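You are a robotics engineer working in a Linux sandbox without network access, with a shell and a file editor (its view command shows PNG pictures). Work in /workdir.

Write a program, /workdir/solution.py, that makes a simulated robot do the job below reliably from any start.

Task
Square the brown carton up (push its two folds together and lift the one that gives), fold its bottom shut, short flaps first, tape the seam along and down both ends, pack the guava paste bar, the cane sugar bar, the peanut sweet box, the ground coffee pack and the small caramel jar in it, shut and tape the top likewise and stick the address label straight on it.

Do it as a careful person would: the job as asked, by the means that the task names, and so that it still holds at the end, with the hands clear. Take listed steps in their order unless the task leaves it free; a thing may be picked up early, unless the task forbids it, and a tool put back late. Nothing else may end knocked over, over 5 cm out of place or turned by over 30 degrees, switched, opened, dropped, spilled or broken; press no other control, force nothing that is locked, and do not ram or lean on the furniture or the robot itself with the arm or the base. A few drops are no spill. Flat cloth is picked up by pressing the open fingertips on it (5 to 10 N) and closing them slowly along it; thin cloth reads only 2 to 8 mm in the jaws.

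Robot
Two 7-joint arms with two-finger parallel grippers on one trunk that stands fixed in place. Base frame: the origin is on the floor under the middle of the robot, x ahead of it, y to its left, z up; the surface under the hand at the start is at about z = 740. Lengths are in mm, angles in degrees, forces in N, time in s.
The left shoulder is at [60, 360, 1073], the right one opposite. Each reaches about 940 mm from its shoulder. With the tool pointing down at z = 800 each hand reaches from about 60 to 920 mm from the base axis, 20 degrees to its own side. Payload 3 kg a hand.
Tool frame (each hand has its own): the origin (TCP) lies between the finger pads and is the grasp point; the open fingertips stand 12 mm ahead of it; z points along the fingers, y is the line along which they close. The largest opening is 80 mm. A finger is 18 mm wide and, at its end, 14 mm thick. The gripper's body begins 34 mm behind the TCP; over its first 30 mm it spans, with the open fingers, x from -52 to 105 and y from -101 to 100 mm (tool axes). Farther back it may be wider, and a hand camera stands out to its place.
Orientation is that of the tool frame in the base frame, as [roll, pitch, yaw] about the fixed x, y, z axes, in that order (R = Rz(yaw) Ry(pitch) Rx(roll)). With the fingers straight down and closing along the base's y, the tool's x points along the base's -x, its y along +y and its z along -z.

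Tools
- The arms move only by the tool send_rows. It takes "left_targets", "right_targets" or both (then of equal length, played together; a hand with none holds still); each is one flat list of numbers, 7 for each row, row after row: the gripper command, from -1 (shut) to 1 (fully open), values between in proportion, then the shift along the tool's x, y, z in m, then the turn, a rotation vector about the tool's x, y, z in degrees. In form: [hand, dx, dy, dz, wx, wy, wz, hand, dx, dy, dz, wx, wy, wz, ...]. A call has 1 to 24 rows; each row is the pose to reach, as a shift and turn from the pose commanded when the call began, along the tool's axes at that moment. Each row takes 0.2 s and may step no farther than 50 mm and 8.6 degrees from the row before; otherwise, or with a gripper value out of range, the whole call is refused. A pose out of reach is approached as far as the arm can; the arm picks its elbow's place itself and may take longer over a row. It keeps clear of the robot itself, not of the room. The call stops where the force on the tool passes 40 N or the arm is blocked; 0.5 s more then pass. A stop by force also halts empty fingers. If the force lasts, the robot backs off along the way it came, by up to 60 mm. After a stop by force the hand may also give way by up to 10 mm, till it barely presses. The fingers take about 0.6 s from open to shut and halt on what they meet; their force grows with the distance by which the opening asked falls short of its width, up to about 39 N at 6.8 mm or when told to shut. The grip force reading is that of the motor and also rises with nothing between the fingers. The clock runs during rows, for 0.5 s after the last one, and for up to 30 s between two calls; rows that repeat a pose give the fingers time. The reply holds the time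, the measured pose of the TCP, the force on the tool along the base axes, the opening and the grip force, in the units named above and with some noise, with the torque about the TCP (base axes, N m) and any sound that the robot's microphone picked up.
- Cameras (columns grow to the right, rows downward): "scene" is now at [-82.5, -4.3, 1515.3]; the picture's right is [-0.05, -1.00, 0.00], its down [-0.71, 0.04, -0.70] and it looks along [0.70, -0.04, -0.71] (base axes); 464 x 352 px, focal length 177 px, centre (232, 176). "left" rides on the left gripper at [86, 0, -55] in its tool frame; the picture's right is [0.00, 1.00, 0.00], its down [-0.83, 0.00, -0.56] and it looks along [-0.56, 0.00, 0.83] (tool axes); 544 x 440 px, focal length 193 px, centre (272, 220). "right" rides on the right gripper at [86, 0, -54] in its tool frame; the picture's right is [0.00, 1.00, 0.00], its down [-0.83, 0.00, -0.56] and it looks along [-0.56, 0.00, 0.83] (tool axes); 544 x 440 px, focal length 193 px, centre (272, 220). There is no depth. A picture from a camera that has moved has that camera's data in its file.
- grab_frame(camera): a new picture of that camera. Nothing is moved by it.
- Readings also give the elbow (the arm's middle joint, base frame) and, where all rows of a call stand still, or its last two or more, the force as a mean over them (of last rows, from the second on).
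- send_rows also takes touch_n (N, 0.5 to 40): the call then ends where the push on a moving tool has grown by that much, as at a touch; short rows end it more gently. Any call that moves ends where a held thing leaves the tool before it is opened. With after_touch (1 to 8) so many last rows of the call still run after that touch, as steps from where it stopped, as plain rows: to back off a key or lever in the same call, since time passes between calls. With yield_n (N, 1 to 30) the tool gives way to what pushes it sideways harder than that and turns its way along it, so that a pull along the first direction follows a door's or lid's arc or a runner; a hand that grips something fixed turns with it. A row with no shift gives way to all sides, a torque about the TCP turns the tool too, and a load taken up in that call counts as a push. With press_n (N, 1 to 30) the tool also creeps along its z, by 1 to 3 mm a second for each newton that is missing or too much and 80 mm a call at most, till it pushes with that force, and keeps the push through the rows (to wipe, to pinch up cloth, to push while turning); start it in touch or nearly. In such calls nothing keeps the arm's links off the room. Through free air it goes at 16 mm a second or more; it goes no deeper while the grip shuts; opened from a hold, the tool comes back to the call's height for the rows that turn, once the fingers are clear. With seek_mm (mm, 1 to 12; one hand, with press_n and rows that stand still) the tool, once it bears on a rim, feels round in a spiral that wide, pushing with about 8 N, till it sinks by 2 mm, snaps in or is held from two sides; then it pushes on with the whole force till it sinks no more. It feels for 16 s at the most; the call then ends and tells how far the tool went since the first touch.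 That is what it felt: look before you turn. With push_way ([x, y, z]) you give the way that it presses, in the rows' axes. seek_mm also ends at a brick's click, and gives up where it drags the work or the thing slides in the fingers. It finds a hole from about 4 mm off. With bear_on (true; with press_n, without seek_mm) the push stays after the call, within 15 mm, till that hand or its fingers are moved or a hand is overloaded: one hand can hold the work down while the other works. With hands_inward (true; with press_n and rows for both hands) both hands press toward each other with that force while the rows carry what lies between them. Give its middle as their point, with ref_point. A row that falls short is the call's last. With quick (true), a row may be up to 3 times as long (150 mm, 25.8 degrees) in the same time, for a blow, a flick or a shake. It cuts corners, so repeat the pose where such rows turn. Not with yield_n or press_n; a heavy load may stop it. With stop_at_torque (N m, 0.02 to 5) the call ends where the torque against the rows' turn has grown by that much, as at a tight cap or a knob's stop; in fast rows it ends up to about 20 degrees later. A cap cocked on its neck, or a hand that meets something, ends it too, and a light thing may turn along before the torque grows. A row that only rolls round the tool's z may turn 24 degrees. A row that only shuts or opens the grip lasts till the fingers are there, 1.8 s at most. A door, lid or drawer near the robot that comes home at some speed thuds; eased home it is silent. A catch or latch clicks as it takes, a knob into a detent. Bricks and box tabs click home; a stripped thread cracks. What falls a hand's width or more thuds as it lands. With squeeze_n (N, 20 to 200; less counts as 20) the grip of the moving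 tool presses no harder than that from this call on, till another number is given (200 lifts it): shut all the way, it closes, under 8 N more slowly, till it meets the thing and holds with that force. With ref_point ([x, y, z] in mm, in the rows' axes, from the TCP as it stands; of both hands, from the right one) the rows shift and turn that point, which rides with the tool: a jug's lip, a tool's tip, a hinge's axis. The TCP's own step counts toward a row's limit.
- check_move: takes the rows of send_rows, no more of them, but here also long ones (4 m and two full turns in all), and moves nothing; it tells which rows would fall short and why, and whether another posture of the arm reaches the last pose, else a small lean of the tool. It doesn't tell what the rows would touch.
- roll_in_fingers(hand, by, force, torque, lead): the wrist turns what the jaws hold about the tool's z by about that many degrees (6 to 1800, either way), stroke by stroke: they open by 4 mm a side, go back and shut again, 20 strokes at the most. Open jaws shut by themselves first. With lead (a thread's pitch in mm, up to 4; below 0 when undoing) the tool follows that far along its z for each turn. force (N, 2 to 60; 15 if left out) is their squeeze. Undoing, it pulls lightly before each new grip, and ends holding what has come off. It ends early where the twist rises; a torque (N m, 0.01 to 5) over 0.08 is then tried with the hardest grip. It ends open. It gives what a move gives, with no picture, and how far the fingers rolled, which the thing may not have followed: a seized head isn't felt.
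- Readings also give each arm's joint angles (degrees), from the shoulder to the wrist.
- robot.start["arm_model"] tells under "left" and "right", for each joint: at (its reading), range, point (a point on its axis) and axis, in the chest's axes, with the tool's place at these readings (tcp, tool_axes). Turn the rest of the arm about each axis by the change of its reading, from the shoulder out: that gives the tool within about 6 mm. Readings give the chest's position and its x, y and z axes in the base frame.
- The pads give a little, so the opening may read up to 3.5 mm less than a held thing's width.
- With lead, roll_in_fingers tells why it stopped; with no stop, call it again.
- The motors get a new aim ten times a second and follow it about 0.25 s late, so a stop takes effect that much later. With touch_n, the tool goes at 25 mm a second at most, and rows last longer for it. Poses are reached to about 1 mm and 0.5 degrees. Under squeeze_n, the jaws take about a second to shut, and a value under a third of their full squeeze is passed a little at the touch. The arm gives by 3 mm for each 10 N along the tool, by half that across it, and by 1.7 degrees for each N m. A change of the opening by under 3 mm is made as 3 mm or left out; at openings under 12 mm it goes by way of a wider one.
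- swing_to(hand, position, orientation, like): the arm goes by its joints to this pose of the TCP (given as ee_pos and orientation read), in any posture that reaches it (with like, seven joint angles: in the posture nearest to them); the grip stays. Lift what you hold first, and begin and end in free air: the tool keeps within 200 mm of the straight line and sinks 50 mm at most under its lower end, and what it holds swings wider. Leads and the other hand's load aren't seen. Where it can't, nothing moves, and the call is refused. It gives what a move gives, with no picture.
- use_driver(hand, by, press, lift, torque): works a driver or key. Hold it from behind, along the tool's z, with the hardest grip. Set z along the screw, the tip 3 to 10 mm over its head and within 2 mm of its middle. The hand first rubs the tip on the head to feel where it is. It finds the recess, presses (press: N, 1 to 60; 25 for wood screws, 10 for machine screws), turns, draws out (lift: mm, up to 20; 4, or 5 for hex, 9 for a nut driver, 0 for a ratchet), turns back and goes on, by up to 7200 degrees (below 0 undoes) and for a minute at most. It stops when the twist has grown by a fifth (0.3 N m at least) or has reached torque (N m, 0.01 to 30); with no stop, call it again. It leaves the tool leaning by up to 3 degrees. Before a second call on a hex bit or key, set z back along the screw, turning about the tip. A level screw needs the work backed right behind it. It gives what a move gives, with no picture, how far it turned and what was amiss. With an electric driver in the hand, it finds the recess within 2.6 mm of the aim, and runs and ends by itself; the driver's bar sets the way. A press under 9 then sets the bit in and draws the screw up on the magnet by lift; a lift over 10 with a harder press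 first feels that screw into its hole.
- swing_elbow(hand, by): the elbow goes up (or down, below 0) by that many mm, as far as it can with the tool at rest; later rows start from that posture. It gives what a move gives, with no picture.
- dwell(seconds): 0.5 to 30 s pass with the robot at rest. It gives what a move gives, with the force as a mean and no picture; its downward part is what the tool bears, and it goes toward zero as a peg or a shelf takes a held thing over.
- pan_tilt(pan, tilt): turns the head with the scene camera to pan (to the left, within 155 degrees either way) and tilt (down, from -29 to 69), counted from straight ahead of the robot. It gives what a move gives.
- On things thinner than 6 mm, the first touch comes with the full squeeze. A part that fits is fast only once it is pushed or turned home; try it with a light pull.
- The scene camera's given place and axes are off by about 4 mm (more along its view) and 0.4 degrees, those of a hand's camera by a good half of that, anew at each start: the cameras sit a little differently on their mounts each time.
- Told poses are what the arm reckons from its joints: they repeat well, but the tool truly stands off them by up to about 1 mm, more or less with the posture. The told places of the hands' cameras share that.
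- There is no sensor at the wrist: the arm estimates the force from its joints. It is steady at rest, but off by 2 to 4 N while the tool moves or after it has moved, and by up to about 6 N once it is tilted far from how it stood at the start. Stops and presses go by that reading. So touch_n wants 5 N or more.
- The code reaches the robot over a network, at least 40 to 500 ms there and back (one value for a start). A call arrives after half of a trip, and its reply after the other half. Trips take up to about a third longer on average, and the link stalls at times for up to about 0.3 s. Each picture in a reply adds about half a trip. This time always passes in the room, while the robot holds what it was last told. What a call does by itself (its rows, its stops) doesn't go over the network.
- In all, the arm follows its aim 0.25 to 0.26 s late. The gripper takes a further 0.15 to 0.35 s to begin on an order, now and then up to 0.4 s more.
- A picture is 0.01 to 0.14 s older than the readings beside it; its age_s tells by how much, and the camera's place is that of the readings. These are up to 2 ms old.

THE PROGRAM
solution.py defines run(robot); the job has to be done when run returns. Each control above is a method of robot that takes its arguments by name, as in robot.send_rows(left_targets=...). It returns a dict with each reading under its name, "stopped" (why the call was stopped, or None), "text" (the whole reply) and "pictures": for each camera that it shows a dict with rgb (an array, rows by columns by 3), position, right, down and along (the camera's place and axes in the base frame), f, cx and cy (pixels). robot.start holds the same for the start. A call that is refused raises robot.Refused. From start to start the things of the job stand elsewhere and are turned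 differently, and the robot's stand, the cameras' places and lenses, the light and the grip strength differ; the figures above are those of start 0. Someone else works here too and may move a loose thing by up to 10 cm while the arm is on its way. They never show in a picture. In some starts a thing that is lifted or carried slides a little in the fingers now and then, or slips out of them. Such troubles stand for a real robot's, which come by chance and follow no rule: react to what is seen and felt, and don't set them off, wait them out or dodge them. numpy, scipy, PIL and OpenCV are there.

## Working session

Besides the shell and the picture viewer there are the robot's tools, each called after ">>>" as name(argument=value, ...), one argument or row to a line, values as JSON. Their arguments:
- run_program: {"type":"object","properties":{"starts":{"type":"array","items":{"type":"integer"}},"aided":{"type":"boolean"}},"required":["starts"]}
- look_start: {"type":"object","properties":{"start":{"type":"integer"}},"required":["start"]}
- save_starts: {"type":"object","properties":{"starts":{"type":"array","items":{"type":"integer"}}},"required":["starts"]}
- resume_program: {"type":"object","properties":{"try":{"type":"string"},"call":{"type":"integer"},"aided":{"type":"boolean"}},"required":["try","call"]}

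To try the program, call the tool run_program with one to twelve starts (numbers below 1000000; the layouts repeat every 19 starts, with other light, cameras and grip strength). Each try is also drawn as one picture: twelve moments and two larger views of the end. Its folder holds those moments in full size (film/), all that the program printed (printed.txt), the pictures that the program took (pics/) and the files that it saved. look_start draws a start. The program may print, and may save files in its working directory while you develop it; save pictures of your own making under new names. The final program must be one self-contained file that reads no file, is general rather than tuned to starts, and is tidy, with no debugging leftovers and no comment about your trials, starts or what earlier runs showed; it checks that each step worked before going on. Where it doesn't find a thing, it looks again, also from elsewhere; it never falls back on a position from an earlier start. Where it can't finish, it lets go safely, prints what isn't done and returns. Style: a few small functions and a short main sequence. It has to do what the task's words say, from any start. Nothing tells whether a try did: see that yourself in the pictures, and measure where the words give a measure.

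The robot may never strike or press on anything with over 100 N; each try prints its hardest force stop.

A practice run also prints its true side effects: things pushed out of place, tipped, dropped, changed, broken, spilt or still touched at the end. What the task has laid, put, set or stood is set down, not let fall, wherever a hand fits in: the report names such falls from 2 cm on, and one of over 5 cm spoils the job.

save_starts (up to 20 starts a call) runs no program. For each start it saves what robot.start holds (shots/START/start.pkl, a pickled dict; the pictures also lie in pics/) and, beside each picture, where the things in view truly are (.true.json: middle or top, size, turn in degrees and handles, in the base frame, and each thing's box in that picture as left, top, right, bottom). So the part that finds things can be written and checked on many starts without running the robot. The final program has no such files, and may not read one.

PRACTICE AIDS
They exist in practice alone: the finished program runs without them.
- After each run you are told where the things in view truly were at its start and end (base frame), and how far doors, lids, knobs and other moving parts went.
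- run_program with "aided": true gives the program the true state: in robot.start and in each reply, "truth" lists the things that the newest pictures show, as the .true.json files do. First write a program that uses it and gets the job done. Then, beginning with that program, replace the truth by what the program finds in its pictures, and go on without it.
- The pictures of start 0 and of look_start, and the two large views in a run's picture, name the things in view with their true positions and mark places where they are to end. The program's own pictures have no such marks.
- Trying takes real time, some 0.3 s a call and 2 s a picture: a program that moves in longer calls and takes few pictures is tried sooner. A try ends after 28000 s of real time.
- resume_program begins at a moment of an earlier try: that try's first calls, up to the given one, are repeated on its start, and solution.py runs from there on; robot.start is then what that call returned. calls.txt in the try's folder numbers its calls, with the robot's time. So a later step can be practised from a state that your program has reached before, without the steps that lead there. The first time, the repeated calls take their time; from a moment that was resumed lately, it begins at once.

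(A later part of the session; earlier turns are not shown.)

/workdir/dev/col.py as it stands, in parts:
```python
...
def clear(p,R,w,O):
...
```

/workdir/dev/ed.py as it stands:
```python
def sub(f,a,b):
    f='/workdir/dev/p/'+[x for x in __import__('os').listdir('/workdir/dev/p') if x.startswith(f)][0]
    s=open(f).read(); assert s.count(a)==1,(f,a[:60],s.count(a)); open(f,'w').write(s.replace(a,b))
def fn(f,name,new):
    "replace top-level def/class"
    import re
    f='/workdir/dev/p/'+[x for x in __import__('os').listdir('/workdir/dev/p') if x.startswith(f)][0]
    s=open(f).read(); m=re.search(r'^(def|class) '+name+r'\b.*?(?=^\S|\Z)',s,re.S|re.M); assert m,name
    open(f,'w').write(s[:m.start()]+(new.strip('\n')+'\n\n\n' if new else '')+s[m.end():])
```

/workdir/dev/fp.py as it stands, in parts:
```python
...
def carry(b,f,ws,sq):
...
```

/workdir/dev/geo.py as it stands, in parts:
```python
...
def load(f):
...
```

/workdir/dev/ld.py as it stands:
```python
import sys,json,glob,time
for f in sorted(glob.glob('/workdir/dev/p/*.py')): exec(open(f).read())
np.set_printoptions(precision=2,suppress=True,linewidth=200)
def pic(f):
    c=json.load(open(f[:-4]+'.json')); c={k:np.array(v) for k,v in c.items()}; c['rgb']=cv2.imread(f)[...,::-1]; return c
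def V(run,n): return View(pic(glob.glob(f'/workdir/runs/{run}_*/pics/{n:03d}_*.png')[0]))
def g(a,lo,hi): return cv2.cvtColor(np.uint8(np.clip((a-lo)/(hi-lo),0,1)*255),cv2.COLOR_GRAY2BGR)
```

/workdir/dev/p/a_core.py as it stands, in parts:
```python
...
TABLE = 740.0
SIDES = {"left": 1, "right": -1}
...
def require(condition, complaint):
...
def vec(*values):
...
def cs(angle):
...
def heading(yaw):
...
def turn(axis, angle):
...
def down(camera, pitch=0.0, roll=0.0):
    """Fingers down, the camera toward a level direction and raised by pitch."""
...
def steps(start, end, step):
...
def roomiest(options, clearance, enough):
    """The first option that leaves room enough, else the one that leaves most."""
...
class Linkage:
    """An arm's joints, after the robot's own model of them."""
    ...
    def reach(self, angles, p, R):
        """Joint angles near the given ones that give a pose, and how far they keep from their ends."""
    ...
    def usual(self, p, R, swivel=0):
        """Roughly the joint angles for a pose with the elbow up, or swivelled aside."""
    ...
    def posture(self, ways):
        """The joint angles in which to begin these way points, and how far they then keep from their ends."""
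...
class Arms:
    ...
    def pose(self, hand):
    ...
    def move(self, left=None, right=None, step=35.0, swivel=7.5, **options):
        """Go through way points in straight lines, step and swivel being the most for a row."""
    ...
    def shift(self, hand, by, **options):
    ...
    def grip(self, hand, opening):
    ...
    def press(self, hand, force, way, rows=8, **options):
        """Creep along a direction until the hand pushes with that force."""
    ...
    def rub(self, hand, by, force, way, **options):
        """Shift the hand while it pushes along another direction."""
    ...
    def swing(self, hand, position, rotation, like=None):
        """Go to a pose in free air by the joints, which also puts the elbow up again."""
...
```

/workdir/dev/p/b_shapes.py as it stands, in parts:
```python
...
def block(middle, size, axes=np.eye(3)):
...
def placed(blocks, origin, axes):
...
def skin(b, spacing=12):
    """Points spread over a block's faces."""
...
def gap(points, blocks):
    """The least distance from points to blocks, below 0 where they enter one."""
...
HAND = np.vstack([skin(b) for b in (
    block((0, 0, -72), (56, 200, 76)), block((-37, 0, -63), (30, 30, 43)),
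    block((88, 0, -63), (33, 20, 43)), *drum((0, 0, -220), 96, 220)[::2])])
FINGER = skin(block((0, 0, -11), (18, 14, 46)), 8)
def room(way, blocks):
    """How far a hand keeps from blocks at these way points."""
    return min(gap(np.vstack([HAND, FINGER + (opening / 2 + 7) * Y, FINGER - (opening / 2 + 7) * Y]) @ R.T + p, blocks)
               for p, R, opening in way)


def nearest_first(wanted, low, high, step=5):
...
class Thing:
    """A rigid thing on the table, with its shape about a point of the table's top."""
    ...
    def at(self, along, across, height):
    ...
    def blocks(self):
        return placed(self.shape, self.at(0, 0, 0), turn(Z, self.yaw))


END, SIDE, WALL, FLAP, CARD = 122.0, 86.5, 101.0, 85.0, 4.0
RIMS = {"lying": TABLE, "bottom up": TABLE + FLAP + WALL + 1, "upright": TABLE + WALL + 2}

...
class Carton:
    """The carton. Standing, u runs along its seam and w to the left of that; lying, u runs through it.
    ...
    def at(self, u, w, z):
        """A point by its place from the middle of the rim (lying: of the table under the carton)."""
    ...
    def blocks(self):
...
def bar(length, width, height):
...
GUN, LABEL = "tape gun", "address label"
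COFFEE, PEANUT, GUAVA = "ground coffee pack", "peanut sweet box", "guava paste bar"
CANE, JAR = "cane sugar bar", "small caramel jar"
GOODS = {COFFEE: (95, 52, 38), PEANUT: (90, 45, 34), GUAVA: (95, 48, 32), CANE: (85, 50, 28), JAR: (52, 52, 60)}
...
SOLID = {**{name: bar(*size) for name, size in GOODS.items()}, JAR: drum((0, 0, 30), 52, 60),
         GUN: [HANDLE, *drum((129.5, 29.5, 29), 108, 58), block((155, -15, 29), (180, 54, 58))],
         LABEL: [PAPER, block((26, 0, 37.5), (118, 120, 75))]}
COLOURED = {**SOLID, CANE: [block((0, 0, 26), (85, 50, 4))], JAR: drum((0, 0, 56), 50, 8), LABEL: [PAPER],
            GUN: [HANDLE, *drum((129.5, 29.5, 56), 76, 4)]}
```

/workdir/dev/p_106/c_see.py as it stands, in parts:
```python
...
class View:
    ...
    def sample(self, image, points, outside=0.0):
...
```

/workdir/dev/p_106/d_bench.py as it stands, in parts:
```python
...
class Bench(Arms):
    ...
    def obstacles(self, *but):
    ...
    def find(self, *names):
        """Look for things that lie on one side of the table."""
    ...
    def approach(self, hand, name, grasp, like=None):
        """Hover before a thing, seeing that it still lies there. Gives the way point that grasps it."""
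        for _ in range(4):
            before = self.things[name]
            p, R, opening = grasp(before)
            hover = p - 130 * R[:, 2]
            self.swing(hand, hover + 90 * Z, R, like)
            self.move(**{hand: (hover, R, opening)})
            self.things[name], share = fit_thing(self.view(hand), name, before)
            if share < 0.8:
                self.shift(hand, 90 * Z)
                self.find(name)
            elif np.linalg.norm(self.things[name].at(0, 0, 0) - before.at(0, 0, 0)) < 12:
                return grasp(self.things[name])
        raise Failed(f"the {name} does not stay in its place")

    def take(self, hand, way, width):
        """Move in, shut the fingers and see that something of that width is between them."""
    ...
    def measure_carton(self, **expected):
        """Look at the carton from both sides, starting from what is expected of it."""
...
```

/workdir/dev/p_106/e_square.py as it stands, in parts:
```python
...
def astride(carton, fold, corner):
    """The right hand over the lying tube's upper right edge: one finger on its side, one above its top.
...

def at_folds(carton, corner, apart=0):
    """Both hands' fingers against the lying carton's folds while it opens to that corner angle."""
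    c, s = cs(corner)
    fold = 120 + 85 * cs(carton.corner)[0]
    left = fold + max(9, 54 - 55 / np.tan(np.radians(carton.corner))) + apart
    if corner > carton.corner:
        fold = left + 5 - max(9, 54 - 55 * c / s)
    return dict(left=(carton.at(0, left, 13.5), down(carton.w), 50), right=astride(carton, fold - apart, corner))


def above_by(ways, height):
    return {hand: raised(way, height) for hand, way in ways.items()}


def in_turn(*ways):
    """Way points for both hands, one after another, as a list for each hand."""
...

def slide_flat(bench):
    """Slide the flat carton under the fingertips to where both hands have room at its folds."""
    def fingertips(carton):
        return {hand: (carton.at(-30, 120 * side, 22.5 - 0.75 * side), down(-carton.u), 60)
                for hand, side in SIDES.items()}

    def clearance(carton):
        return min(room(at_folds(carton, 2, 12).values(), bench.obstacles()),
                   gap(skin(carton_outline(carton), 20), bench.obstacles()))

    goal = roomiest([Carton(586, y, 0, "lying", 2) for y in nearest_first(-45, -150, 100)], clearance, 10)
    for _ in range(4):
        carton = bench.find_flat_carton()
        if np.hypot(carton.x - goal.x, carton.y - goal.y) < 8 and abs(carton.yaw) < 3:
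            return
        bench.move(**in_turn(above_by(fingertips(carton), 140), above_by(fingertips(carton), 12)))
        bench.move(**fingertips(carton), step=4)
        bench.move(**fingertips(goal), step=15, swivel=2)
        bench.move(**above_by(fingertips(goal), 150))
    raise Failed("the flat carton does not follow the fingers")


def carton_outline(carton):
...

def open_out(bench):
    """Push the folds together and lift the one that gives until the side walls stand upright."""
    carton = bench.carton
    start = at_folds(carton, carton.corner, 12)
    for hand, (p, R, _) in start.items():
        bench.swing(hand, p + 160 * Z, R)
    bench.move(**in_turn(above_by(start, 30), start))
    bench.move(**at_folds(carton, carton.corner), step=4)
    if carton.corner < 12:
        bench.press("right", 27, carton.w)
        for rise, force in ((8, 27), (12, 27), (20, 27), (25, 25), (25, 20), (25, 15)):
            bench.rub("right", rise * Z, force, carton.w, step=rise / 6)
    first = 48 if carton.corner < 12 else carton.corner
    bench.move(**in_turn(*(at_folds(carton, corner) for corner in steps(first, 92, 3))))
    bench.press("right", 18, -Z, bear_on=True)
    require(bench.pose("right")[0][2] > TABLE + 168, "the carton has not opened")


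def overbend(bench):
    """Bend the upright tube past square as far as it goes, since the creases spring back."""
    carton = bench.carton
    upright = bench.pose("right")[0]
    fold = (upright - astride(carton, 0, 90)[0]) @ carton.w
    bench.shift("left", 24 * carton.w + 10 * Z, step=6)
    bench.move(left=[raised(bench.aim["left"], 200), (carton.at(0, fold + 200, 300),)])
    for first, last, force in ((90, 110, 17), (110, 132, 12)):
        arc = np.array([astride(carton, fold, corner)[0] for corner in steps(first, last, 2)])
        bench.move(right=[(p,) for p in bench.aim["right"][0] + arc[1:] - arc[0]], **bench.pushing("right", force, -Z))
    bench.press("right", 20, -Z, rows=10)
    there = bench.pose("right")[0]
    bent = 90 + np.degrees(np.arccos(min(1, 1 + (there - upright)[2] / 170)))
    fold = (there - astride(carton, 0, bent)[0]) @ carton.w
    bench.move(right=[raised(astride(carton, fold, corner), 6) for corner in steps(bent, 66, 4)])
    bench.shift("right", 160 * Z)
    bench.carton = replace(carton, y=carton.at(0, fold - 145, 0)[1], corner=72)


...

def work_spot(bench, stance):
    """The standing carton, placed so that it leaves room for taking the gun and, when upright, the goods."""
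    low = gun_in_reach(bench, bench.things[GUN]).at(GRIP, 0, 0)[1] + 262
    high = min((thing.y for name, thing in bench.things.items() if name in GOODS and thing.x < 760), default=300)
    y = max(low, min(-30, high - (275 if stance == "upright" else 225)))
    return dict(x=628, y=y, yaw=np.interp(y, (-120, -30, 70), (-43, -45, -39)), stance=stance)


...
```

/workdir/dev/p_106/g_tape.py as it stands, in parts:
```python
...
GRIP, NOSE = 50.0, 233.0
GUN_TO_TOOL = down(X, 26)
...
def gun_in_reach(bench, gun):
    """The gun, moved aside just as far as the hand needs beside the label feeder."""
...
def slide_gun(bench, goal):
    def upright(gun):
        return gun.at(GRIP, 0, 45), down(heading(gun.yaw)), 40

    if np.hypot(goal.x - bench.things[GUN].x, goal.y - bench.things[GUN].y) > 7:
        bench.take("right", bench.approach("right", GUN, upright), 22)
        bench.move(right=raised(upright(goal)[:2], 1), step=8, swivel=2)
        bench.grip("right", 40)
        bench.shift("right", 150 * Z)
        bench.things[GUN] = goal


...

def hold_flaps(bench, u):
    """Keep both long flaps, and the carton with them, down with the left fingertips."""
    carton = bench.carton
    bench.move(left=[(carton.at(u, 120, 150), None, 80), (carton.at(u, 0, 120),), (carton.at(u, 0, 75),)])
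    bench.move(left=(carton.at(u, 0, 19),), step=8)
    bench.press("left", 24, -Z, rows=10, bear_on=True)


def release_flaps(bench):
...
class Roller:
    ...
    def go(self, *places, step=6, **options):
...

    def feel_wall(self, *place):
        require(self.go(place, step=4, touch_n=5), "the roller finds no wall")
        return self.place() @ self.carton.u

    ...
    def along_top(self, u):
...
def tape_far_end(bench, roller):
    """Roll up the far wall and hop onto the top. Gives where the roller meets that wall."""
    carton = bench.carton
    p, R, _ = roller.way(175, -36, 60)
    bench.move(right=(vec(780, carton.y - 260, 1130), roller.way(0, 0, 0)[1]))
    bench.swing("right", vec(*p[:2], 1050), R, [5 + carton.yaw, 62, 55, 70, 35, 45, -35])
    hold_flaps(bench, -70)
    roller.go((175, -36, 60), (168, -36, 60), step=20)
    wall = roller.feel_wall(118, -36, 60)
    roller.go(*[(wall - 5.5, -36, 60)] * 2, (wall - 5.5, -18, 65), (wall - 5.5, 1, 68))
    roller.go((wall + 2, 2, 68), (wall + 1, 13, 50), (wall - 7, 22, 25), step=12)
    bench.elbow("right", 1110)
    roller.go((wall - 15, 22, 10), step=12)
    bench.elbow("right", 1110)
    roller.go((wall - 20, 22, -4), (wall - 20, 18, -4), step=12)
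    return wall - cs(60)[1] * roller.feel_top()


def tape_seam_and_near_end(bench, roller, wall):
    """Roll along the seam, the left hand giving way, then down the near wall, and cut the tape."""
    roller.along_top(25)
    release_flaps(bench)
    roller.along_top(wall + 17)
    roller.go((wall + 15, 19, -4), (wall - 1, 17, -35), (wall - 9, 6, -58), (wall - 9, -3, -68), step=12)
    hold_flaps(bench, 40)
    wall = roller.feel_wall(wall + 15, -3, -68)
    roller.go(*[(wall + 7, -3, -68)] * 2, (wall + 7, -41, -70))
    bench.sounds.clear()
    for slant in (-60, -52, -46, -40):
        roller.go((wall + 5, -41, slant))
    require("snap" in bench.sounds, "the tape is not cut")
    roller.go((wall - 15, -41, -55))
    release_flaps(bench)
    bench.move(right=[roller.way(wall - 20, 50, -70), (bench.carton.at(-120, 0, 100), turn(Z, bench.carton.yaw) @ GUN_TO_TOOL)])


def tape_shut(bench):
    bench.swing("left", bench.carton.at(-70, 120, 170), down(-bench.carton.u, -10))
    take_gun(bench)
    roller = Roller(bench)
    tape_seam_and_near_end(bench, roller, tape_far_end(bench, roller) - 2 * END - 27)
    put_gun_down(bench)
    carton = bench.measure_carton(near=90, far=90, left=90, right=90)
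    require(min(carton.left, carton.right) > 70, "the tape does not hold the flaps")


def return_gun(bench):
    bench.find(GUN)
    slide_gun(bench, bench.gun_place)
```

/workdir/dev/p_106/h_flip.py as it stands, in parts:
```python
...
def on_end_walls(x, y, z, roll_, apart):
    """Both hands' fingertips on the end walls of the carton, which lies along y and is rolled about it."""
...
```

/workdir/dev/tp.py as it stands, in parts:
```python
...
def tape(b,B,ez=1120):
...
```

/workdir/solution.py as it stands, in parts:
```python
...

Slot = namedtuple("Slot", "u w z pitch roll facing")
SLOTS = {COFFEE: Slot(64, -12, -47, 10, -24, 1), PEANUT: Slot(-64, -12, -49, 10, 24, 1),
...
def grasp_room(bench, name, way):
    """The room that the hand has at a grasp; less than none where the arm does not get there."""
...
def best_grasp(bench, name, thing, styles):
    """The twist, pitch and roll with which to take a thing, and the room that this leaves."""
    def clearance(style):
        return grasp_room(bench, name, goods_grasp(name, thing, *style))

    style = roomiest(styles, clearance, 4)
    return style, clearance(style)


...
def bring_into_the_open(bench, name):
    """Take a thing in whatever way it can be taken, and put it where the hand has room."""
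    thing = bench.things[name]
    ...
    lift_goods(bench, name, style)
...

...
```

```bash
cd /workdir/dev; python3 - <<'E'
from ed import sub,fn
# ---- squaring
fn('e_','at_folds','''
def at_folds(carton, corner, apart=0):
    """Both hands' fingers against the lying carton's folds while it opens to that corner angle.

    A steep wall meets the left hand's body instead of its fingers. The hand draws back
    for that at first; once the wall is too steep to wedge it, the carton slides instead.
    """
    def overhang(angle):
        return max(9, 54 - 55 / np.tan(np.radians(angle)))

    left = 120 + 85 * cs(carton.corner)[0] + overhang(np.clip(corner + 3, carton.corner, max(68, carton.corner)))
    fold = left - overhang(corner) + 5 * (corner > carton.corner)
    return dict(left=(carton.at(0, left + apart, 13.5), down(carton.w), 50),
                right=astride(carton, fold - apart, corner))
''')
fn('e_','open_out','''
def open_out(bench):
    """Push the folds together and lift the one that gives until the side walls stand upright."""
    carton, corner = bench.carton, bench.carton.corner
    start = at_folds(carton, corner, 12)
    for hand, (p, R, _) in start.items():
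        bench.swing(hand, p + 160 * Z, R)
    bench.move(**above_by(start, 30))
    bench.move(**start, step=8)
    bench.move(**at_folds(carton, corner), step=4)
    if corner < 25:
        bench.press("right", np.interp(corner, (10, 25), (27, 18)), carton.w)
    for higher, force in ((5, 27), (9, 27), (16, 27), (25, 25), (34, 20)):
        if higher > corner + 1:
            rise = 170 * (cs(higher)[1] - cs(corner)[1])
            bench.rub("right", rise * Z, force, carton.w, step=rise / 6)
            corner = higher
    miss = bench.aim["right"][0] - at_folds(carton, corner + 0.1)["right"][0]

    def on_arc(angle):
        ways = at_folds(carton, angle)
        p, R, opening = ways["right"]
        return dict(ways, right=(p + miss * np.interp(angle, (72, 92), (1, 0)), R, opening))

    bench.move(**in_turn(*map(on_arc, steps(corner, 92, 2.6)[1:])))
    bench.press("right", 18, -Z, bear_on=True)
    require(bench.pose("right")[0][2] > TABLE + 168, "the carton has not opened")
''')
sub('e_','''    bench.shift("left", 24 * carton.w + 10 * Z, step=6)''','''    bench.shift("left", 16 * carton.w + 16 * Z, step=6)''')
sub('e_','''        return min(room(at_folds(carton, 2, 12).values(), bench.obstacles()),
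''','''        return min(room([*at_folds(carton, 2, 12).values(), at_folds(carton, 92, 12)["left"]], bench.obstacles()),
''')
sub('e_','nearest_first(-45, -150, 100)','nearest_first(-60, -150, 100)')
fn('e_','work_spot','''
def work_spot(bench, stance):
    """The standing carton, turned so that both arms get at its ends and placed clear of the gun."""
    y = max(-25, gun_in_reach(bench, bench.things[GUN]).at(GRIP, 0, 0)[1] + 262)
    return dict(x=626, y=y, yaw=np.interp(y, (-30, 70), (-45, -39)), stance=stance)
''')
# ---- tape
sub('g_','''def hold_flaps(bench, u):
    """Keep both long flaps, and the carton with them, down with the left fingertips."""
    carton = bench.carton
    bench.move(left=[(carton.at(u, 120, 150), None, 80), (carton.at(u, 0, 120),), (carton.at(u, 0, 75),)])
    bench.move(left=(carton.at(u, 0, 19),), step=8)
''','''def hold_flaps(bench, u, w):
    """Keep both long flaps, and the carton with them, down with the left fingertips."""
    carton = bench.carton
    bench.move(left=[(carton.at(u, 120, 150), None, 80), (carton.at(u, w, 120),), (carton.at(u, w, 75),)])
    bench.move(left=(carton.at(u, w, 19),), step=8)
''')
sub('g_','hold_flaps(bench, -70)','hold_flaps(bench, -70, 0)')
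fn('g_','tape_seam_and_near_end','''
def tape_seam_and_near_end(bench, roller, wall):
    """Roll along the seam, the left hand giving way, then down the near wall, and cut the tape."""
    roller.along_top(25)
    release_flaps(bench)
    roller.along_top(wall + 17)
    roller.go((wall + 15, 19, -4), (wall - 1, 17, -35), (wall - 9, 6, -58), (wall - 9, -3, -80), step=12)
    hold_flaps(bench, 35, 25)
    roller.go(*[(wall + 9, -3, -80)] * 3, (wall + 9, -41, -80), step=4)
    bench.sounds.clear()
    roller.go((wall + 5, -41, -55), (wall + 4, -41, -43))
    for depth in range(7, 24, 4):
        if "snap" not in bench.sounds:
            roller.go((wall + depth, -41, -43))
    roller.go((wall - 15, -41, -55))
    release_flaps(bench)
    bench.move(right=[roller.way(wall - 20, 50, -70),
                      (bench.carton.at(-120, 0, 100), turn(Z, bench.carton.yaw) @ GUN_TO_TOOL)])


def taped(view, carton, u, z):
    """The share of these places on the seam's line that have a deeper colour than the card on either side."""
    points = np.array([[carton.at(*place) for place in np.broadcast(u, w, z)] for w in (0, -48, 48)])
    middle, *sides = view.sample(view.tints[..., 0] + view.tints[..., 1], points)
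    return np.mean(middle > np.maximum(*sides) + 0.12)


def check_tape(bench):
    carton = bench.measure_carton(near=90, far=90, left=90, right=90)
    for hand, side in SIDES.items():
        bench.swing(hand, carton.at(-side * 190, 0, 130), down(-side * carton.u))
        view = bench.view(hand)
        require(taped(view, carton, -side * steps(0, 110, 5), 3) > 0.7, "the seam is not taped")
        require(taped(view, carton, -side * (END + 2), steps(-12, -32, 2)) > 0.7, "an end is not taped")
''')
sub('g_','''    carton = bench.measure_carton(near=90, far=90, left=90, right=90)
    require(min(carton.left, carton.right) > 70, "the tape does not hold the flaps")
''','''    check_tape(bench)
''')
sub('g_','''    def feel_wall(self, *place):
        require(self.go(place, step=4, touch_n=5), "the roller finds no wall")''','''    def feel_wall(self, *place):
        require(self.go(place, step=4, touch_n=5), "the roller finds no wall")''')
E
cat > p/i_pack.py <<'E'
# ---------------------------------------------------------------- packing

Slot = namedtuple("Slot", "u w z pitch roll facing")
SLOTS = {GUAVA: Slot(64, -12, -54, 10, -24, 1), CANE: Slot(-64, -12, -57, 10, 24, 1),
         PEANUT: Slot(0, 27, -66, 26, 0, 1), COFFEE: Slot(0, 27, -28, 26, 0, 1), JAR: Slot(0, -51, -41, 26, 0, -1)}


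def goods_grasp(name, thing, twist, pitch, roll=0):
    _, width, height = GOODS[name]
    opening = min(80, width + (28 if twist % 180 and name != JAR else 20))
    return thing.at(0, 0, height - (pitch > 20) * 4), down(heading(thing.yaw + twist), pitch, roll), opening


def best_grasp(bench, name, thing, styles):
    """The twist, pitch and roll with which to take a thing, and the room that this leaves."""
    def clearance(style):
        return bench.grasp_room("left", name, goods_grasp(name, thing, *style))

    style = roomiest(styles, clearance, 4)
    return style, clearance(style)


def packing_styles(name):
    return [(twist, SLOTS[name].pitch) for twist in (range(0, 360, 20) if name == JAR else (0, 180))]


def lift_goods(bench, name, style):
    bench.take("left", bench.approach("left", name, lambda thing: goods_grasp(name, thing, *style)), GOODS[name][1])
    bench.shift("left", 40 * Z, step=12)


def set_down(bench, name, p):
    bench.move(left=(p + 60 * Z,))
    bench.lower("left", p)
    bench.grip("left", GOODS[name][1] + 10)
    bench.shift("left", 200 * Z)


def work_edge(bench):
    """How far to the left the carton and the hands at it need the near part of the table."""
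    return max(bench.things[GUN].y + 555, 215)


def bring_into_the_open(bench, name):
    """Take a thing in whatever way it can be taken, and put it where the hand has room."""
    thing = bench.things[name]
    styles = [(twist + half, pitch, roll) for roll in (0, 10, -10, 20, -20) for twist in (0, 15, -15, 30, -30)
              for pitch in (26, 10, 38) for half in (0, 180)]
    style, _ = best_grasp(bench, name, thing, styles)

    def clearance(spot):
        return min(bench.grasp_room("left", name, goods_grasp(name, spot, 0, style[1])),
                   bench.grasp_room("left", name, goods_grasp(name, spot, 0, SLOTS[name].pitch)),
                   gap(skin(*replace(spot, shape=bar(*GOODS[name])).blocks()), bench.obstacles(name)) - 10)

    spots = [replace(thing, x=x, y=y, yaw=yaw) for x in range(600, 790, 30)
             for y in np.arange(work_edge(bench) + 80, 640, 30) for yaw in (0, 90)]
    spot = roomiest(sorted(spots, key=lambda spot: np.hypot(spot.x - thing.x, spot.y - thing.y)), clearance, 12)
    lift_goods(bench, name, style)
    p, R, _ = goods_grasp(name, spot, 0, style[1])
    bench.shift("left", 50 * Z)
    bench.carry("left", p + 90 * Z, R)
    set_down(bench, name, p)
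    bench.find(name)


def make_room(bench):
    area = block((600, work_edge(bench) - 200, TABLE), (280, 400, 200))
    for name in sorted(GOODS, key=lambda name: -bench.things[name].y):
        if gap(np.vstack([skin(b) for b in bench.things[name].blocks()]), [area]) < 0:
            bench.find(name)
            bring_into_the_open(bench, name)


def pack(bench, name):
    carton, slot = bench.carton, SLOTS[name]
    bench.find(name)
    if best_grasp(bench, name, bench.things[name], packing_styles(name))[1] < 1:
        bring_into_the_open(bench, name)
    lift_goods(bench, name, best_grasp(bench, name, bench.things[name], packing_styles(name))[0])
    p, R = carton.at(slot.u, slot.w, slot.z), down(slot.facing * carton.w, slot.pitch, slot.facing * slot.roll)
    bench.move(left=lifted(bench.aim["left"]))
    bench.swing("left", vec(640, carton.y + 280, 1000), down(Y))
    bench.move(left=(vec(*p[:2], 990), R))
    set_down(bench, name, p)
    del bench.things[name]
E
python3 - <<'E'
import sys; sys.path.insert(0,'/workdir/dev')
from ed import sub,fn
sub('d_','''class Bench(Arms):''','''def lifted(way):
    """A way point above a grasp, high enough to clear the flaps and near enough to be reached."""
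    (x, y, _), R, *_ = way
    return vec(min(x, 800), y, 960), R


def grasp_ways(way):
    """From high above to the grasp, and up again."""
    p, R, _ = way
    return [(p - 130 * R[:, 2] + 90 * Z, R), (p - 130 * R[:, 2], R), (p, R), (p + 40 * Z, R), lifted(way)]


class Bench(Arms):''')
sub('d_','''    def approach(self, hand, name, grasp, like=None):
        """Hover before a thing, seeing that it still lies there. Gives the way point that grasps it."""
        for _ in range(4):
            before = self.things[name]
            p, R, opening = grasp(before)
            hover = p - 130 * R[:, 2]
            self.swing(hand, hover + 90 * Z, R, like)
            self.move(**{hand: (hover, R, opening)})
''','''    def grasp_room(self, hand, name, way):
        """The room that the hand has at a grasp, or the arm's joints where that is less."""
        p, R, opening = way
        free = room([way, (p - 60 * R[:, 2], R, opening)], self.obstacles(name) + self.carton.blocks())
        return min(free, 2 * self.linkage[hand].posture(grasp_ways(way))[1] - 10)

    def approach(self, hand, name, grasp, like=None):
        """Hover before a thing, seeing that it still lies there. Gives the way point that grasps it."""
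        for _ in range(4):
            before = self.things[name]
            way = grasp(before)
            high, hover, *_ = grasp_ways(way)
            self.swing(hand, *high, like or self.linkage[hand].posture(grasp_ways(way))[0])
            self.move(**{hand: (*hover, way[2])})
''')
sub('a_','''    def elbow(self, hand, height):''','''    def carry(self, hand, position, rotation):
        """Go to a pose in a straight line if the joints allow it, else up and round by the joints."""
        p, R, _ = self.aim[hand]
        angles, spin = vec(*self.last[hand + "_joint angles"]), cv2.Rodrigues(R.T @ rotation)[0]
        for k in np.linspace(0, 1, 9)[1:]:
            angles, margin = self.linkage[hand].reach(angles, p + k * (position - p), R @ cv2.Rodrigues(k * spin)[0])
            if margin < 8:
                self.move(**{hand: lifted(self.aim[hand])})
                self.swing(hand, position + 120 * Z, rotation)
                break
        self.move(**{hand: (position, rotation)})

    def lower(self, hand, position):
        """Go down to a place, or until the load stands on something."""
        for _ in range(4):
            height = self.aim[hand][0][2]
            if not self.move(**{hand: (position,)}, step=5, touch_n=10) or self.aim[hand][0][2] > height - 3:
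                return

    def elbow(self, hand, height):''')
sub('k_','''("square the carton up", square_up), ("stand it bottom up", stand_up),''','''("make room", make_room),
         ("square the carton up", square_up), ("stand it bottom up", stand_up),''')
E
cat > t9.py <<'E'
"offline: make_room + clearances"
import pickle,time
exec(open("ld.py").read())
S=pickle.load(open('/workdir/shots/0/start.pkl','rb'))
L=json.load(open('lay.json')); NAMES=dict(guava=GUAVA,cane=CANE,peanut=PEANUT,coffee=COFFEE,jar=JAR,label=LABEL,gun=GUN)
class R_: start=S
Bench.find=lambda s,*a:None
for f in ('shift','carry','move'): setattr(Bench,f,lambda s,*a,**k:None)
def lift_goods(b,name,style): b.style=style; b.cl=b.grasp_room('left',name,goods_grasp(name,b.things[name],*style))
def set_down(b,name,p):
    import inspect; sp=inspect.currentframe().f_back.f_locals; s=sp['spot']
    print(f"[{name.split()[1] if name in (COFFEE,JAR) else name[:4]} {b.style} {b.cl:.0f}->({s.x},{s.y:.0f},{s.yaw}) {sp['clearance'](s):.0f}]",end=' '); b.things[name]=s
for k in (sys.argv[1].split(',') if sys.argv[1:] else L):
    t0=time.time(); b=Bench(R_); b.things={NAMES[n]:Thing(*v,COLOURED[NAMES[n]]) for n,v in L[k].items() if n in NAMES}; b.carton=Carton(*L[k]['flat'],'lying',2)
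    print(k,end=': '); make_room(b)
    def cl(c): return min(room([*at_folds(c,2,12).values(),at_folds(c,92,12)['left']],b.obstacles()),gap(skin(carton_outline(c),20),b.obstacles()))
    g=roomiest([Carton(586,y,0,'lying',2) for y in nearest_first(-60,-150,100)],cl,10); print(f'sq {g.y:.0f}/{cl(g):.0f}',end=' ')
    c=Carton(**work_spot(b,'bottom up')); print(f'work {c.y:.0f}/{gap(skin(block(c.at(0,0,-170),(244,173,30),turn(Z,c.yaw))),b.obstacles()):.0f}',end=' ')
    def cf(spot):
        hands=[*on_end_walls(*spot,848,0,25).values(),*on_end_walls(*spot,821,180,18).values()]
        return min(room(hands,b.obstacles()),gap(skin(block((*spot,TABLE+10),(2*SIDE,2*END+30,20))),b.obstacles()))
    f=roomiest([(x,y) for y in nearest_first(c.y,-130,130,10) for x in (630,612)],cf,5); print(f'flip {f[0]},{f[1]:.0f}/{cf(f):.0f}',end=' |')
    b.carton=Carton(**work_spot(b,'upright'),near=-50,far=-50,left=-50,right=-50)
    for n in SLOTS:
        st,r=best_grasp(b,n,b.things[n],packing_styles(n))
        if r<1: bring_into_the_open(b,n); st,r=best_grasp(b,n,b.things[n],packing_styles(n))
        print(f'{r:.0f}',end=' '); del b.things[n]
    print(f'{time.time()-t0:.0f}s')
c=Carton(626,-25,-45,'upright',near=-50,far=-50,left=-50,right=-50)
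for n,s in SLOTS.items(): print(n,round(room([(c.at(s.u,s.w,s.z),down(s.facing*c.w,s.pitch,s.facing*s.roll),GOODS[n][1]+10)],c.blocks()),1),end='; ')
E
python3 t9.py
```

```text
0: [guav (0, 26, 0) 22->(600,298,0) 18] sq -25/14 work -25/114 flip 612,-30/9 |20 16 61 55 88 1s
1: sq -15/12 work -25/125 flip 630,-30/11 |33 45 5 16 97 1s
2: [guav (0, 26, 0) 26->(600,295,0) 18] [cane (0, 26, 0) 14->(720,475,90) 15] sq -60/23 work -25/149 flip 630,-30/21 |28 31 32 8 14 5s
3: [pean (0, 26, 0) 8->(750,295,0) 13] [guav (0, 26, 0) 33->(630,505,90) 18] sq -60/29 work -25/156 flip 612,-30/8 |35 [cane (195, 38, 0) 21->(720,535,90) 20] 40 13 45 37 13s
4: sq 75/14 work 47/87 flip 612,50/6 |60 26 [pean (0, 38, 0) 13->(780,398,0) 23] 33 7 111 2s
5: [guav (0, 26, 0) 12->(630,305,0) 25] [cane (180, 26, 0) 11->(600,395,0) 16] sq -15/10 work -25/142 flip 612,-20/6 |17 36 [pean (15, 38, 20) 15->(630,365,90) 14] 17 40 13 17s
6: [guav (0, 26, 0) 12->(630,295,0) 16] sq -60/23 work -25/149 flip 630,-30/8 |24 23 36 36 66 1s
7: [cane (0, 26, 0) 10->(600,611,90) 22] sq 100/3 work 66/113 flip 612,80/5 |35 33 53 [coffee (15, 38, 0) 18->(780,431,90) 17] 55 24 8s
8: sq -50/10 work -25/131 flip 630,-30/15 |5 19 [pean (210, 26, 10) -3->(750,418,90) 21] 21 [coffee (0, 10, 0) 7->(780,388,90) 15] 15 31 15s
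9: sq -10/-4 work -3/91 flip 612,0/6 |6 33 [pean (195, 26, 0) 4->(780,588,90) 23] 23 74 14 4s
10: [cane (0, 26, 0) 36->(630,535,90) 13] sq -75/14 work -25/156 flip 612,-80/5 |23 30 50 [coffee (0, 10, 0) 23->(720,445,0) 34] 34 48 6s
11: sq -25/14 work -25/131 flip 630,-30/11 |31 23 44 [coffee (150, 38, 0) 29->(780,448,0) 27] 46 75 3s
12: sq -10/9 work -25/105 flip 630,-30/8 |38 33 [pean (30, 38, 10) 17->(780,325,0) 23] 49 [coffee (195, 26, 0) 25->(780,445,0) 47] 47 112 6s
13: [cane (0, 26, 0) 10->(720,348,0) 30] sq 25/14 work -3/91 flip 612,0/6 |27 44 50 10 52 1s
14: [cane (0, 26, 0) 10->(720,295,0) 24] [guav (0, 26, 0) 25->(690,385,0) 17] sq -85/11 work -25/158 flip 630,-30/10 |17 34 30 23 61 3s
15: sq 85/13 work 30/57 flip 612,80/6 |33 9 37 63 65 1s
16: sq -40/9 work -25/112 flip 630,-30/11 |33 47 9 32 44 2s
17: sq -25/14 work -25/114 flip 612,-30/9 |[guav (180, 38, 0) 29->(780,598,90) 21] 51 13 10 [coffee (0, 10, 0) 14->(720,388,90) 29] 63 41 7s
18: sq -30/5 work -25/110 flip 612,-40/7 |22 31 20 [coffee (0, 10, 0) 68->(750,388,0) 35] 35 91 1s
guava paste bar -1.2; cane sugar bar -1.9; peanut sweet box 0.7; ground coffee pack 20.0; small caramel jar 4.4; 
```

```bash
cd /workdir/dev; cat > t10.py <<'E'
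exec(open("ld.py").read())
import pickle
S=pickle.load(open('/workdir/shots/0/start.pkl','rb')); K=Linkage(S,'left')
c=Carton(632,-28,-46,'upright',near=-50,far=-50,left=-50,right=-50); B=c.blocks()
nm=['floor','nearW','nearF','farW','farF','leftW','leftF','rightW','rightF']
def det(n,u,w,z,pitch,roll,f=1):
    way=(c.at(u,w,z),down(f*c.w,pitch,f*roll),GOODS[n][1]+10); r=[room([way],[b]) for b in B[1:]]; i=np.argmin(r)
    q,m=K.reach(K.usual(vec(640,250,1000),down(Y)),vec(640,250,1000),down(Y))
    q,m1=K.reach(q,vec(*way[0][:2],990),way[1]); q,m2=K.reach(q,*way[:2])
    return f"{r[i]:.0f}{nm[i+1]}/{min(m1,m2):.0f}"
for n,s in SLOTS.items():
    print(n,[ (p,det(n,s.u,s.w,s.z,p,s.roll,s.facing)) for p in (0,10,18,26,38)])
print('old',det(COFFEE,64,-12,-47,10,-24),det(PEANUT,-64,-12,-49,10,24),det(GUAVA,0,27,-69,26,0))
for roll in (24,28,32):
  for u in (58,64,70):
    print(roll,u,[det(CANE,-u,w,-57+ (roll-24)*.15,p,roll) for w,p in ((-12,10),(-20,10),(0,10),(0,18),(10,18),(10,26),(20,26))])
for w in (22,27,32): print(w,[det(PEANUT,0,w,-66,p,0) for p in (20,26,30,34,38)])
E
python3 t10.py
```

```text
guava paste bar [(0, '-1leftF/45'), (10, '-1farF/45'), (18, '-1farF/48'), (26, '-2rightW/47'), (38, '-2rightF/46')]
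cane sugar bar [(0, '-2leftF/49'), (10, '-2nearF/50'), (18, '-1nearW/50'), (26, '-2rightF/50'), (38, '-2rightF/50')]
peanut sweet box [(0, '-1leftF/49'), (10, '-1leftF/50'), (18, '-1leftF/50'), (26, '1leftF/50'), (38, '0rightW/48')]
ground coffee pack [(0, '0leftF/54'), (10, '-2leftF/54'), (18, '14leftF/55'), (26, '20nearW/54'), (38, '20rightW/53')]
small caramel jar [(0, '-0rightF/38'), (10, '-1rightF/45'), (18, '-1rightF/50'), (26, '4rightF/51'), (38, '19rightW/48')]
old 2leftF/45 1nearF/51 -2leftF/49
24 58 ['-2nearF/49', '-2nearF/49', '-2leftF/49', '-1nearF/49', '-2leftF/49', '-2nearF/49', '-2nearF/49']
24 64 ['-2nearF/50', '-2nearF/50', '-2nearF/50', '-1nearW/50', '-2leftF/50', '-1nearF/50', '-1nearF/50']
24 70 ['-2nearF/51', '-2nearF/51', '-2nearF/51', '-1nearF/51', '-2leftF/51', '-2nearF/51', '-2nearF/51']
28 58 ['1leftW/45', '-0rightF/46', '-1leftF/45', '-0leftF/46', '-1leftF/46', '-1nearF/47', '-1nearF/46']
28 64 ['1leftW/47', '-0rightF/47', '-1leftF/47', '-2nearF/48', '-2nearF/47', '-1nearW/48', '-1nearW/48']
28 70 ['-2nearF/48', '-2nearF/48', '-2nearF/48', '-1nearF/49', '-1nearF/48', '-2nearF/49', '-2nearF/49']
32 58 ['1leftW/39', '-1rightW/40', '-0leftW/39', '-0leftW/42', '-2leftW/42', '4nearF/44', '-1leftF/44']
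32 64 ['1leftW/42', '-1rightW/42', '-0leftW/41', '-0leftW/45', '-2leftW/44', '-0nearF/45', '-1leftF/45']
32 70 ['1leftW/44', '-1rightW/44', '-0leftW/44', '-0leftW/46', '-2leftW/46', '-2nearF/46', '-2nearF/46']
22 ['0leftF/50', '4leftF/50', '11rightW/50', '5rightF/49', '-2rightF/48']
27 ['-1leftF/50', '1leftF/50', '8leftF/49', '8rightF/49', '0rightW/48']
32 ['-0leftW/50', '-1leftF/50', '5leftF/49', '11rightF/49', '4rightW/48']
```

```bash
cd /workdir/dev; python3 - <<'E'
from ed import sub,fn
sub('i_','''Slot = namedtuple("Slot", "u w z pitch roll facing")
SLOTS = {GUAVA: Slot(64, -12, -54, 10, -24, 1), CANE: Slot(-64, -12, -57, 10, 24, 1),
         PEANUT: Slot(0, 27, -66, 26, 0, 1), COFFEE: Slot(0, 27, -28, 26, 0, 1), JAR: Slot(0, -51, -41, 26, 0, -1)}
''','''# The flattest bars lie at the ends, where the short flaps dip in as they are folded.
Slot = namedtuple("Slot", "u w z pitches roll facing")
SLOTS = {GUAVA: Slot(64, -14, -52, (10,), -28, 1), CANE: Slot(-64, -14, -54, (10,), 28, 1),
         PEANUT: Slot(0, 27, -66, (31,), 0, 1), COFFEE: Slot(0, 27, -28, (26, 18, 38), 0, 1),
         JAR: Slot(0, -51, -41, (31,), 0, -1)}
''')
sub('i_','height - (pitch > 20) * 4','height - (pitch > 12) * 4')
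fn('i_','packing_styles','''
def packing_styles(name):
    return [(twist, pitch) for pitch in SLOTS[name].pitches for twist in range(0, 360, 20 if name == JAR else 180)]
''')
fn('i_','work_edge','''
def work_clearance(bench):
    """A function that tells how far blocks keep from where the carton is going to be worked on."""
    hand = left_at_folds(flat_spot(bench.obstacles(*GOODS))) if bench.carton.stance == "lying" else []
    area = skin(block((610, work_spot(bench, "upright")["y"] + 140, TABLE), (280, 200, 10)), 20)
    return lambda blocks: min(gap(area, blocks), room(hand, blocks) - 12)
''')
fn('i_','bring_into_the_open','''
def bring_into_the_open(bench, name, neighbours_too=True):
    """Take a thing in whatever way it can be taken, and put it where the hand has room."""
    thing, from_work = bench.things[name], work_clearance(bench)
    style, free = best_grasp(bench, name, thing, ANY_STYLE)
    others = [other for other in GOODS if other != name and other in bench.things]
    if free < 0 and others and neighbours_too:
        bring_into_the_open(bench, min(others, key=lambda other: thing.distance(bench.things[other])), False)
        style, _ = best_grasp(bench, name, thing, ANY_STYLE)

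    def clearance(spot):
        body, = replace(spot, shape=bar(*GOODS[name])).blocks()
        free = min(gap(skin(body), bench.obstacles(name)) - 15, from_work([body]) + 12)
        return free - 50 if free < 0 else min(free, *(bench.grasp_room("left", name, goods_grasp(name, spot, 0, pitch))
                                                      for pitch in (style[1], SLOTS[name].pitches[0])))

    spots = [replace(thing, x=x, y=y, yaw=yaw) for x, y, yaw in product(range(600, 790, 30), range(250, 620, 30), (0, 90))]
    spot = roomiest(sorted(spots, key=thing.distance), clearance, 12)
    lift_goods(bench, name, style)
    p, R, _ = goods_grasp(name, spot, 0, style[1])
    bench.shift("left", 50 * Z)
    bench.carry("left", p + 90 * Z, R)
    set_down(bench, name, p)
    bench.find(name)
''')
sub('i_','''def goods_grasp(''','''ANY_STYLE = [(twist + half, pitch, roll) for roll in (0, 10, -10, 20, -20) for twist in (0, 15, -15, 30, -30)
             for pitch in (26, 10, 38) for half in (0, 180)]


def goods_grasp(''')
sub('i_','''-1)}


ANY''','''-1)}
ANY''')
fn('i_','make_room','''
def make_room(bench):
    from_work = work_clearance(bench)
    for name in sorted(GOODS, key=lambda name: -bench.things[name].y):
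        if from_work(replace(bench.things[name], shape=SOLID[name]).blocks()) < 0:
            bring_into_the_open(bench, name)
''')
sub('i_','''    lift_goods(bench, name, best_grasp(bench, name, bench.things[name], packing_styles(name))[0])
    p, R = carton.at(slot.u, slot.w, slot.z), down(slot.facing * carton.w, slot.pitch, slot.facing * slot.roll)
''','''    style, _ = best_grasp(bench, name, bench.things[name], packing_styles(name))
    lift_goods(bench, name, style)
    p, R = carton.at(slot.u, slot.w, slot.z), down(slot.facing * carton.w, style[1], slot.facing * slot.roll)
''')
sub('b_','''        return placed(self.shape, self.at(0, 0, 0), turn(Z, self.yaw))
''','''        return placed(self.shape, self.at(0, 0, 0), turn(Z, self.yaw))

    def distance(self, other):
        return np.hypot(self.x - other.x, self.y - other.y)
''')
sub('b_','''    return min(gap(np.vstack([HAND, FINGER + (opening / 2 + 7) * Y, FINGER - (opening / 2 + 7) * Y]) @ R.T + p, blocks)
               for p, R, opening in way)''','''    return min((gap(np.vstack([HAND, FINGER + (opening / 2 + 7) * Y, FINGER - (opening / 2 + 7) * Y]) @ R.T + p, blocks)
                for p, R, opening in way), default=np.inf)''')
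sub('d_','np.linalg.norm(self.things[name].at(0, 0, 0) - before.at(0, 0, 0)) < 12','before.distance(self.things[name]) < 12')
sub('g_','np.hypot(goal.x - bench.things[GUN].x, goal.y - bench.things[GUN].y) > 7','goal.distance(bench.things[GUN]) > 7')
fn('e_','carton_outline','')
sub('e_','''def slide_flat(bench):''','''def left_at_folds(carton):
    return [at_folds(carton, corner, 12)["left"] for corner in (2, 92)]


def flat_spot(obstacles):
    """The flat carton, placed where both hands have room at its folds."""
    def clearance(carton):
        sheet = block(carton.at(0, 0, 6), (WALL + 2 * FLAP, 2 * (END + SIDE), 12))
        return min(room([at_folds(carton, 2, 12)["right"], *left_at_folds(carton)], obstacles),
                   gap(skin(sheet, 20), obstacles))

    return roomiest([Carton(586, y, 0, "lying", 2) for y in nearest_first(-90, -130, 130)], clearance, 12)


def slide_flat(bench):''')
sub('e_','''    """Slide the flat carton under the fingertips to where both hands have room at its folds."""''','''    """Slide the flat carton under the fingertips to its spot."""''')
s=open('p/e_square.py').read()
a=s.index('    def clearance(carton):\n        return min(room([*at_folds'); b=s.index('    for _ in range(4):\n        carton = bench.find_flat')
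open('p/e_square.py','w').write(s[:a]+'    goal = flat_spot(bench.obstacles())\n'+s[b:])
s=open('t9.py').read()
s=s.replace("g=roomiest([Carton(586,y,0,'lying',2) for y in nearest_first(-60,-150,100)],cl,10)","g=flat_spot(b.obstacles())").replace(",gap(skin(carton_outline(c),20),b.obstacles()))",",99)").replace('s.pitch,','s.pitches[0],')
open('t9.py','w').write(s)
E
python3 t9.py
```

```text
0: [guav (0, 26, 0) 22->(600,280,0) 16] sq -25/14 work -25/114 flip 612,-30/9 |13 16 61 55 96 1s
1: sq -10/16 work -25/125 flip 630,-30/11 |33 45 7 16 102 1s
2: [guav (0, 26, 0) 26->(600,250,0) 20] [cane (0, 26, 0) 14->(780,460,90) 17] sq -90/23 work -25/104 flip 630,-40/6 |[guav (195, 38, 0) 23->(600,280,0) 13] 13 31 28 8 23 3s
3: [guav (0, 26, 0) 19->(630,280,90) 12] sq -75/14 work -25/110 flip 612,-40/9 |15 [cane (195, 38, 0) 21->(720,520,90) 15] 32 24 45 10 4s
4: sq 75/14 work 47/87 flip 612,50/6 |60 26 13 7 95 1s
5: [guav (0, 26, 0) 12->(630,310,0) 23] [cane (180, 26, 0) 11->(750,250,0) 17] sq -10/15 work -25/142 flip 612,-20/6 |44 22 [pean (15, 38, 20) 15->(630,280,0) 12] 13 40 25 13s
6: [guav (0, 26, 0) 12->(600,250,0) 20] sq -80/12 work -25/104 flip 630,-40/6 |[guav (195, 38, 0) 20->(600,280,0) 13] 13 23 31 36 45 1s
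7: sq 100/3 work 66/113 flip 612,80/5 |35 24 53 [coffee (15, 38, 0) 18->(780,430,90) 13] 55 37 3s
8: sq -45/13 work -25/131 flip 630,-30/15 |5 19 [coffee (0, 10, 0) 7->(780,400,90) 23] [pean (210, 38, 10) 22->(780,550,90) 24] 32 25 58 21s
9: [caramel (0, 26, 0) 14->(600,430,90) 26] sq 25/14 work -3/91 flip 612,0/6 |6 33 [pean (195, 26, 0) 4->(780,580,90) 14] 14 12 86 3s
10: [cane (0, 26, 0) 36->(690,250,0) 22] sq -75/14 work -25/113 flip 612,-80/5 |23 13 52 13 36 2s
11: sq -25/14 work -25/131 flip 630,-30/11 |31 23 31 [coffee (150, 38, 0) 29->(780,430,0) 25] 39 75 4s
12: [guav (0, 26, 0) 46->(600,310,0) 18] sq -5/14 work -25/105 flip 630,-30/8 |24 33 [pean (30, 38, 10) 17->(780,280,0) 16] 23 [coffee (195, 26, 0) 25->(780,430,0) 52] 52 115 8s
13: sq 25/14 work -3/91 flip 612,0/6 |8 31 51 10 67 1s
14: [cane (0, 26, 0) 10->(690,250,0) 22] [guav (0, 26, 0) 25->(690,340,0) 12] sq -90/16 work -25/113 flip 630,-30/8 |17 13 40 23 62 1s
15: sq 85/19 work 30/57 flip 612,80/6 |33 9 37 63 65 2s
16: [coffee (0, 26, 0) 25->(600,280,0) 15] sq -40/13 work -25/132 flip 630,-30/11 |33 44 5 13 45 2s
17: sq -25/14 work -25/114 flip 612,-30/9 |[guav (180, 38, 0) 29->(780,610,90) 30] 62 13 7 6 7 3s
18: [guav (0, 26, 0) 18->(600,520,90) 18] sq -25/14 work -25/114 flip 612,-30/9 |34 31 32 46 96 2s
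guava paste bar 2.8; cane sugar bar 2.8; peanut sweet box 10.3; ground coffee pack 20.0; small caramel jar 14.1; 
```

```bash
cd /workdir/dev; python3 - <<'E'
from ed import sub,fn
sub('i_','from_work([body]) + 12)','from_work([body]) - 10)')
E
python3 t9.py 2,6,7,10,14,5; cat > t11.py <<'E'
exec(open("ld.py").read())
L=json.load(open('lay.json')); 
th={n:Thing(*L['7'][k],SOLID[n]) for k,n in (('gun',GUN),('label',LABEL),('guava',GUAVA))}
for y in range(60,135,10):
    c=Carton(586,y,0,'lying',2); print(y,[round(room([at_folds(c,2,12)['right']],th[GUN].blocks())),round(room(left_at_folds(c),th[GUAVA].blocks()))],end=' ')
print(flat_spot(th[GUN].blocks()+th[LABEL].blocks()).y)
E
python3 t11.py
```

```text
2: [guav (0, 26, 0) 26->(600,460,90) 18] [cane (0, 26, 0) 14->(660,280,0) 13] sq -90/35 work -25/134 flip 630,-30/21 |33 14 28 8 23 3s
6: [guav (0, 26, 0) 12->(600,340,0) 17] sq -80/12 work -25/161 flip 630,-30/8 |33 23 31 36 45 2s
7: sq 100/3 work 66/113 flip 612,80/5 |35 24 53 [coffee (15, 38, 0) 18->(780,430,90) 13] 55 37 4s
10: [cane (0, 26, 0) 36->(660,550,90) 13] sq -75/14 work -25/156 flip 612,-80/5 |23 29 52 13 36 3s
14: [cane (0, 26, 0) 10->(690,280,0) 13] [guav (0, 26, 0) 25->(630,400,90) 14] sq -90/16 work -25/141 flip 630,-30/10 |27 13 40 23 62 1s
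5: [guav (0, 26, 0) 12->(600,400,0) 17] [cane (180, 26, 0) 11->(750,490,0) 15] sq -10/15 work -25/142 flip 612,-20/6 |34 22 [pean (15, 38, 20) 15->(630,280,0) 12] 13 40 25 16s
guava paste bar 2.8; cane sugar bar 2.8; peanut sweet box 10.3; ground coffee pack 20.0; small caramel jar 14.1; 60 [-7, 23] 70 [-4, 23] 80 [-1, 23] 90 [0, 23] 100 [3, 18] 110 [12, 16] 120 [22, 15] 130 [32, 6] 115.0
```

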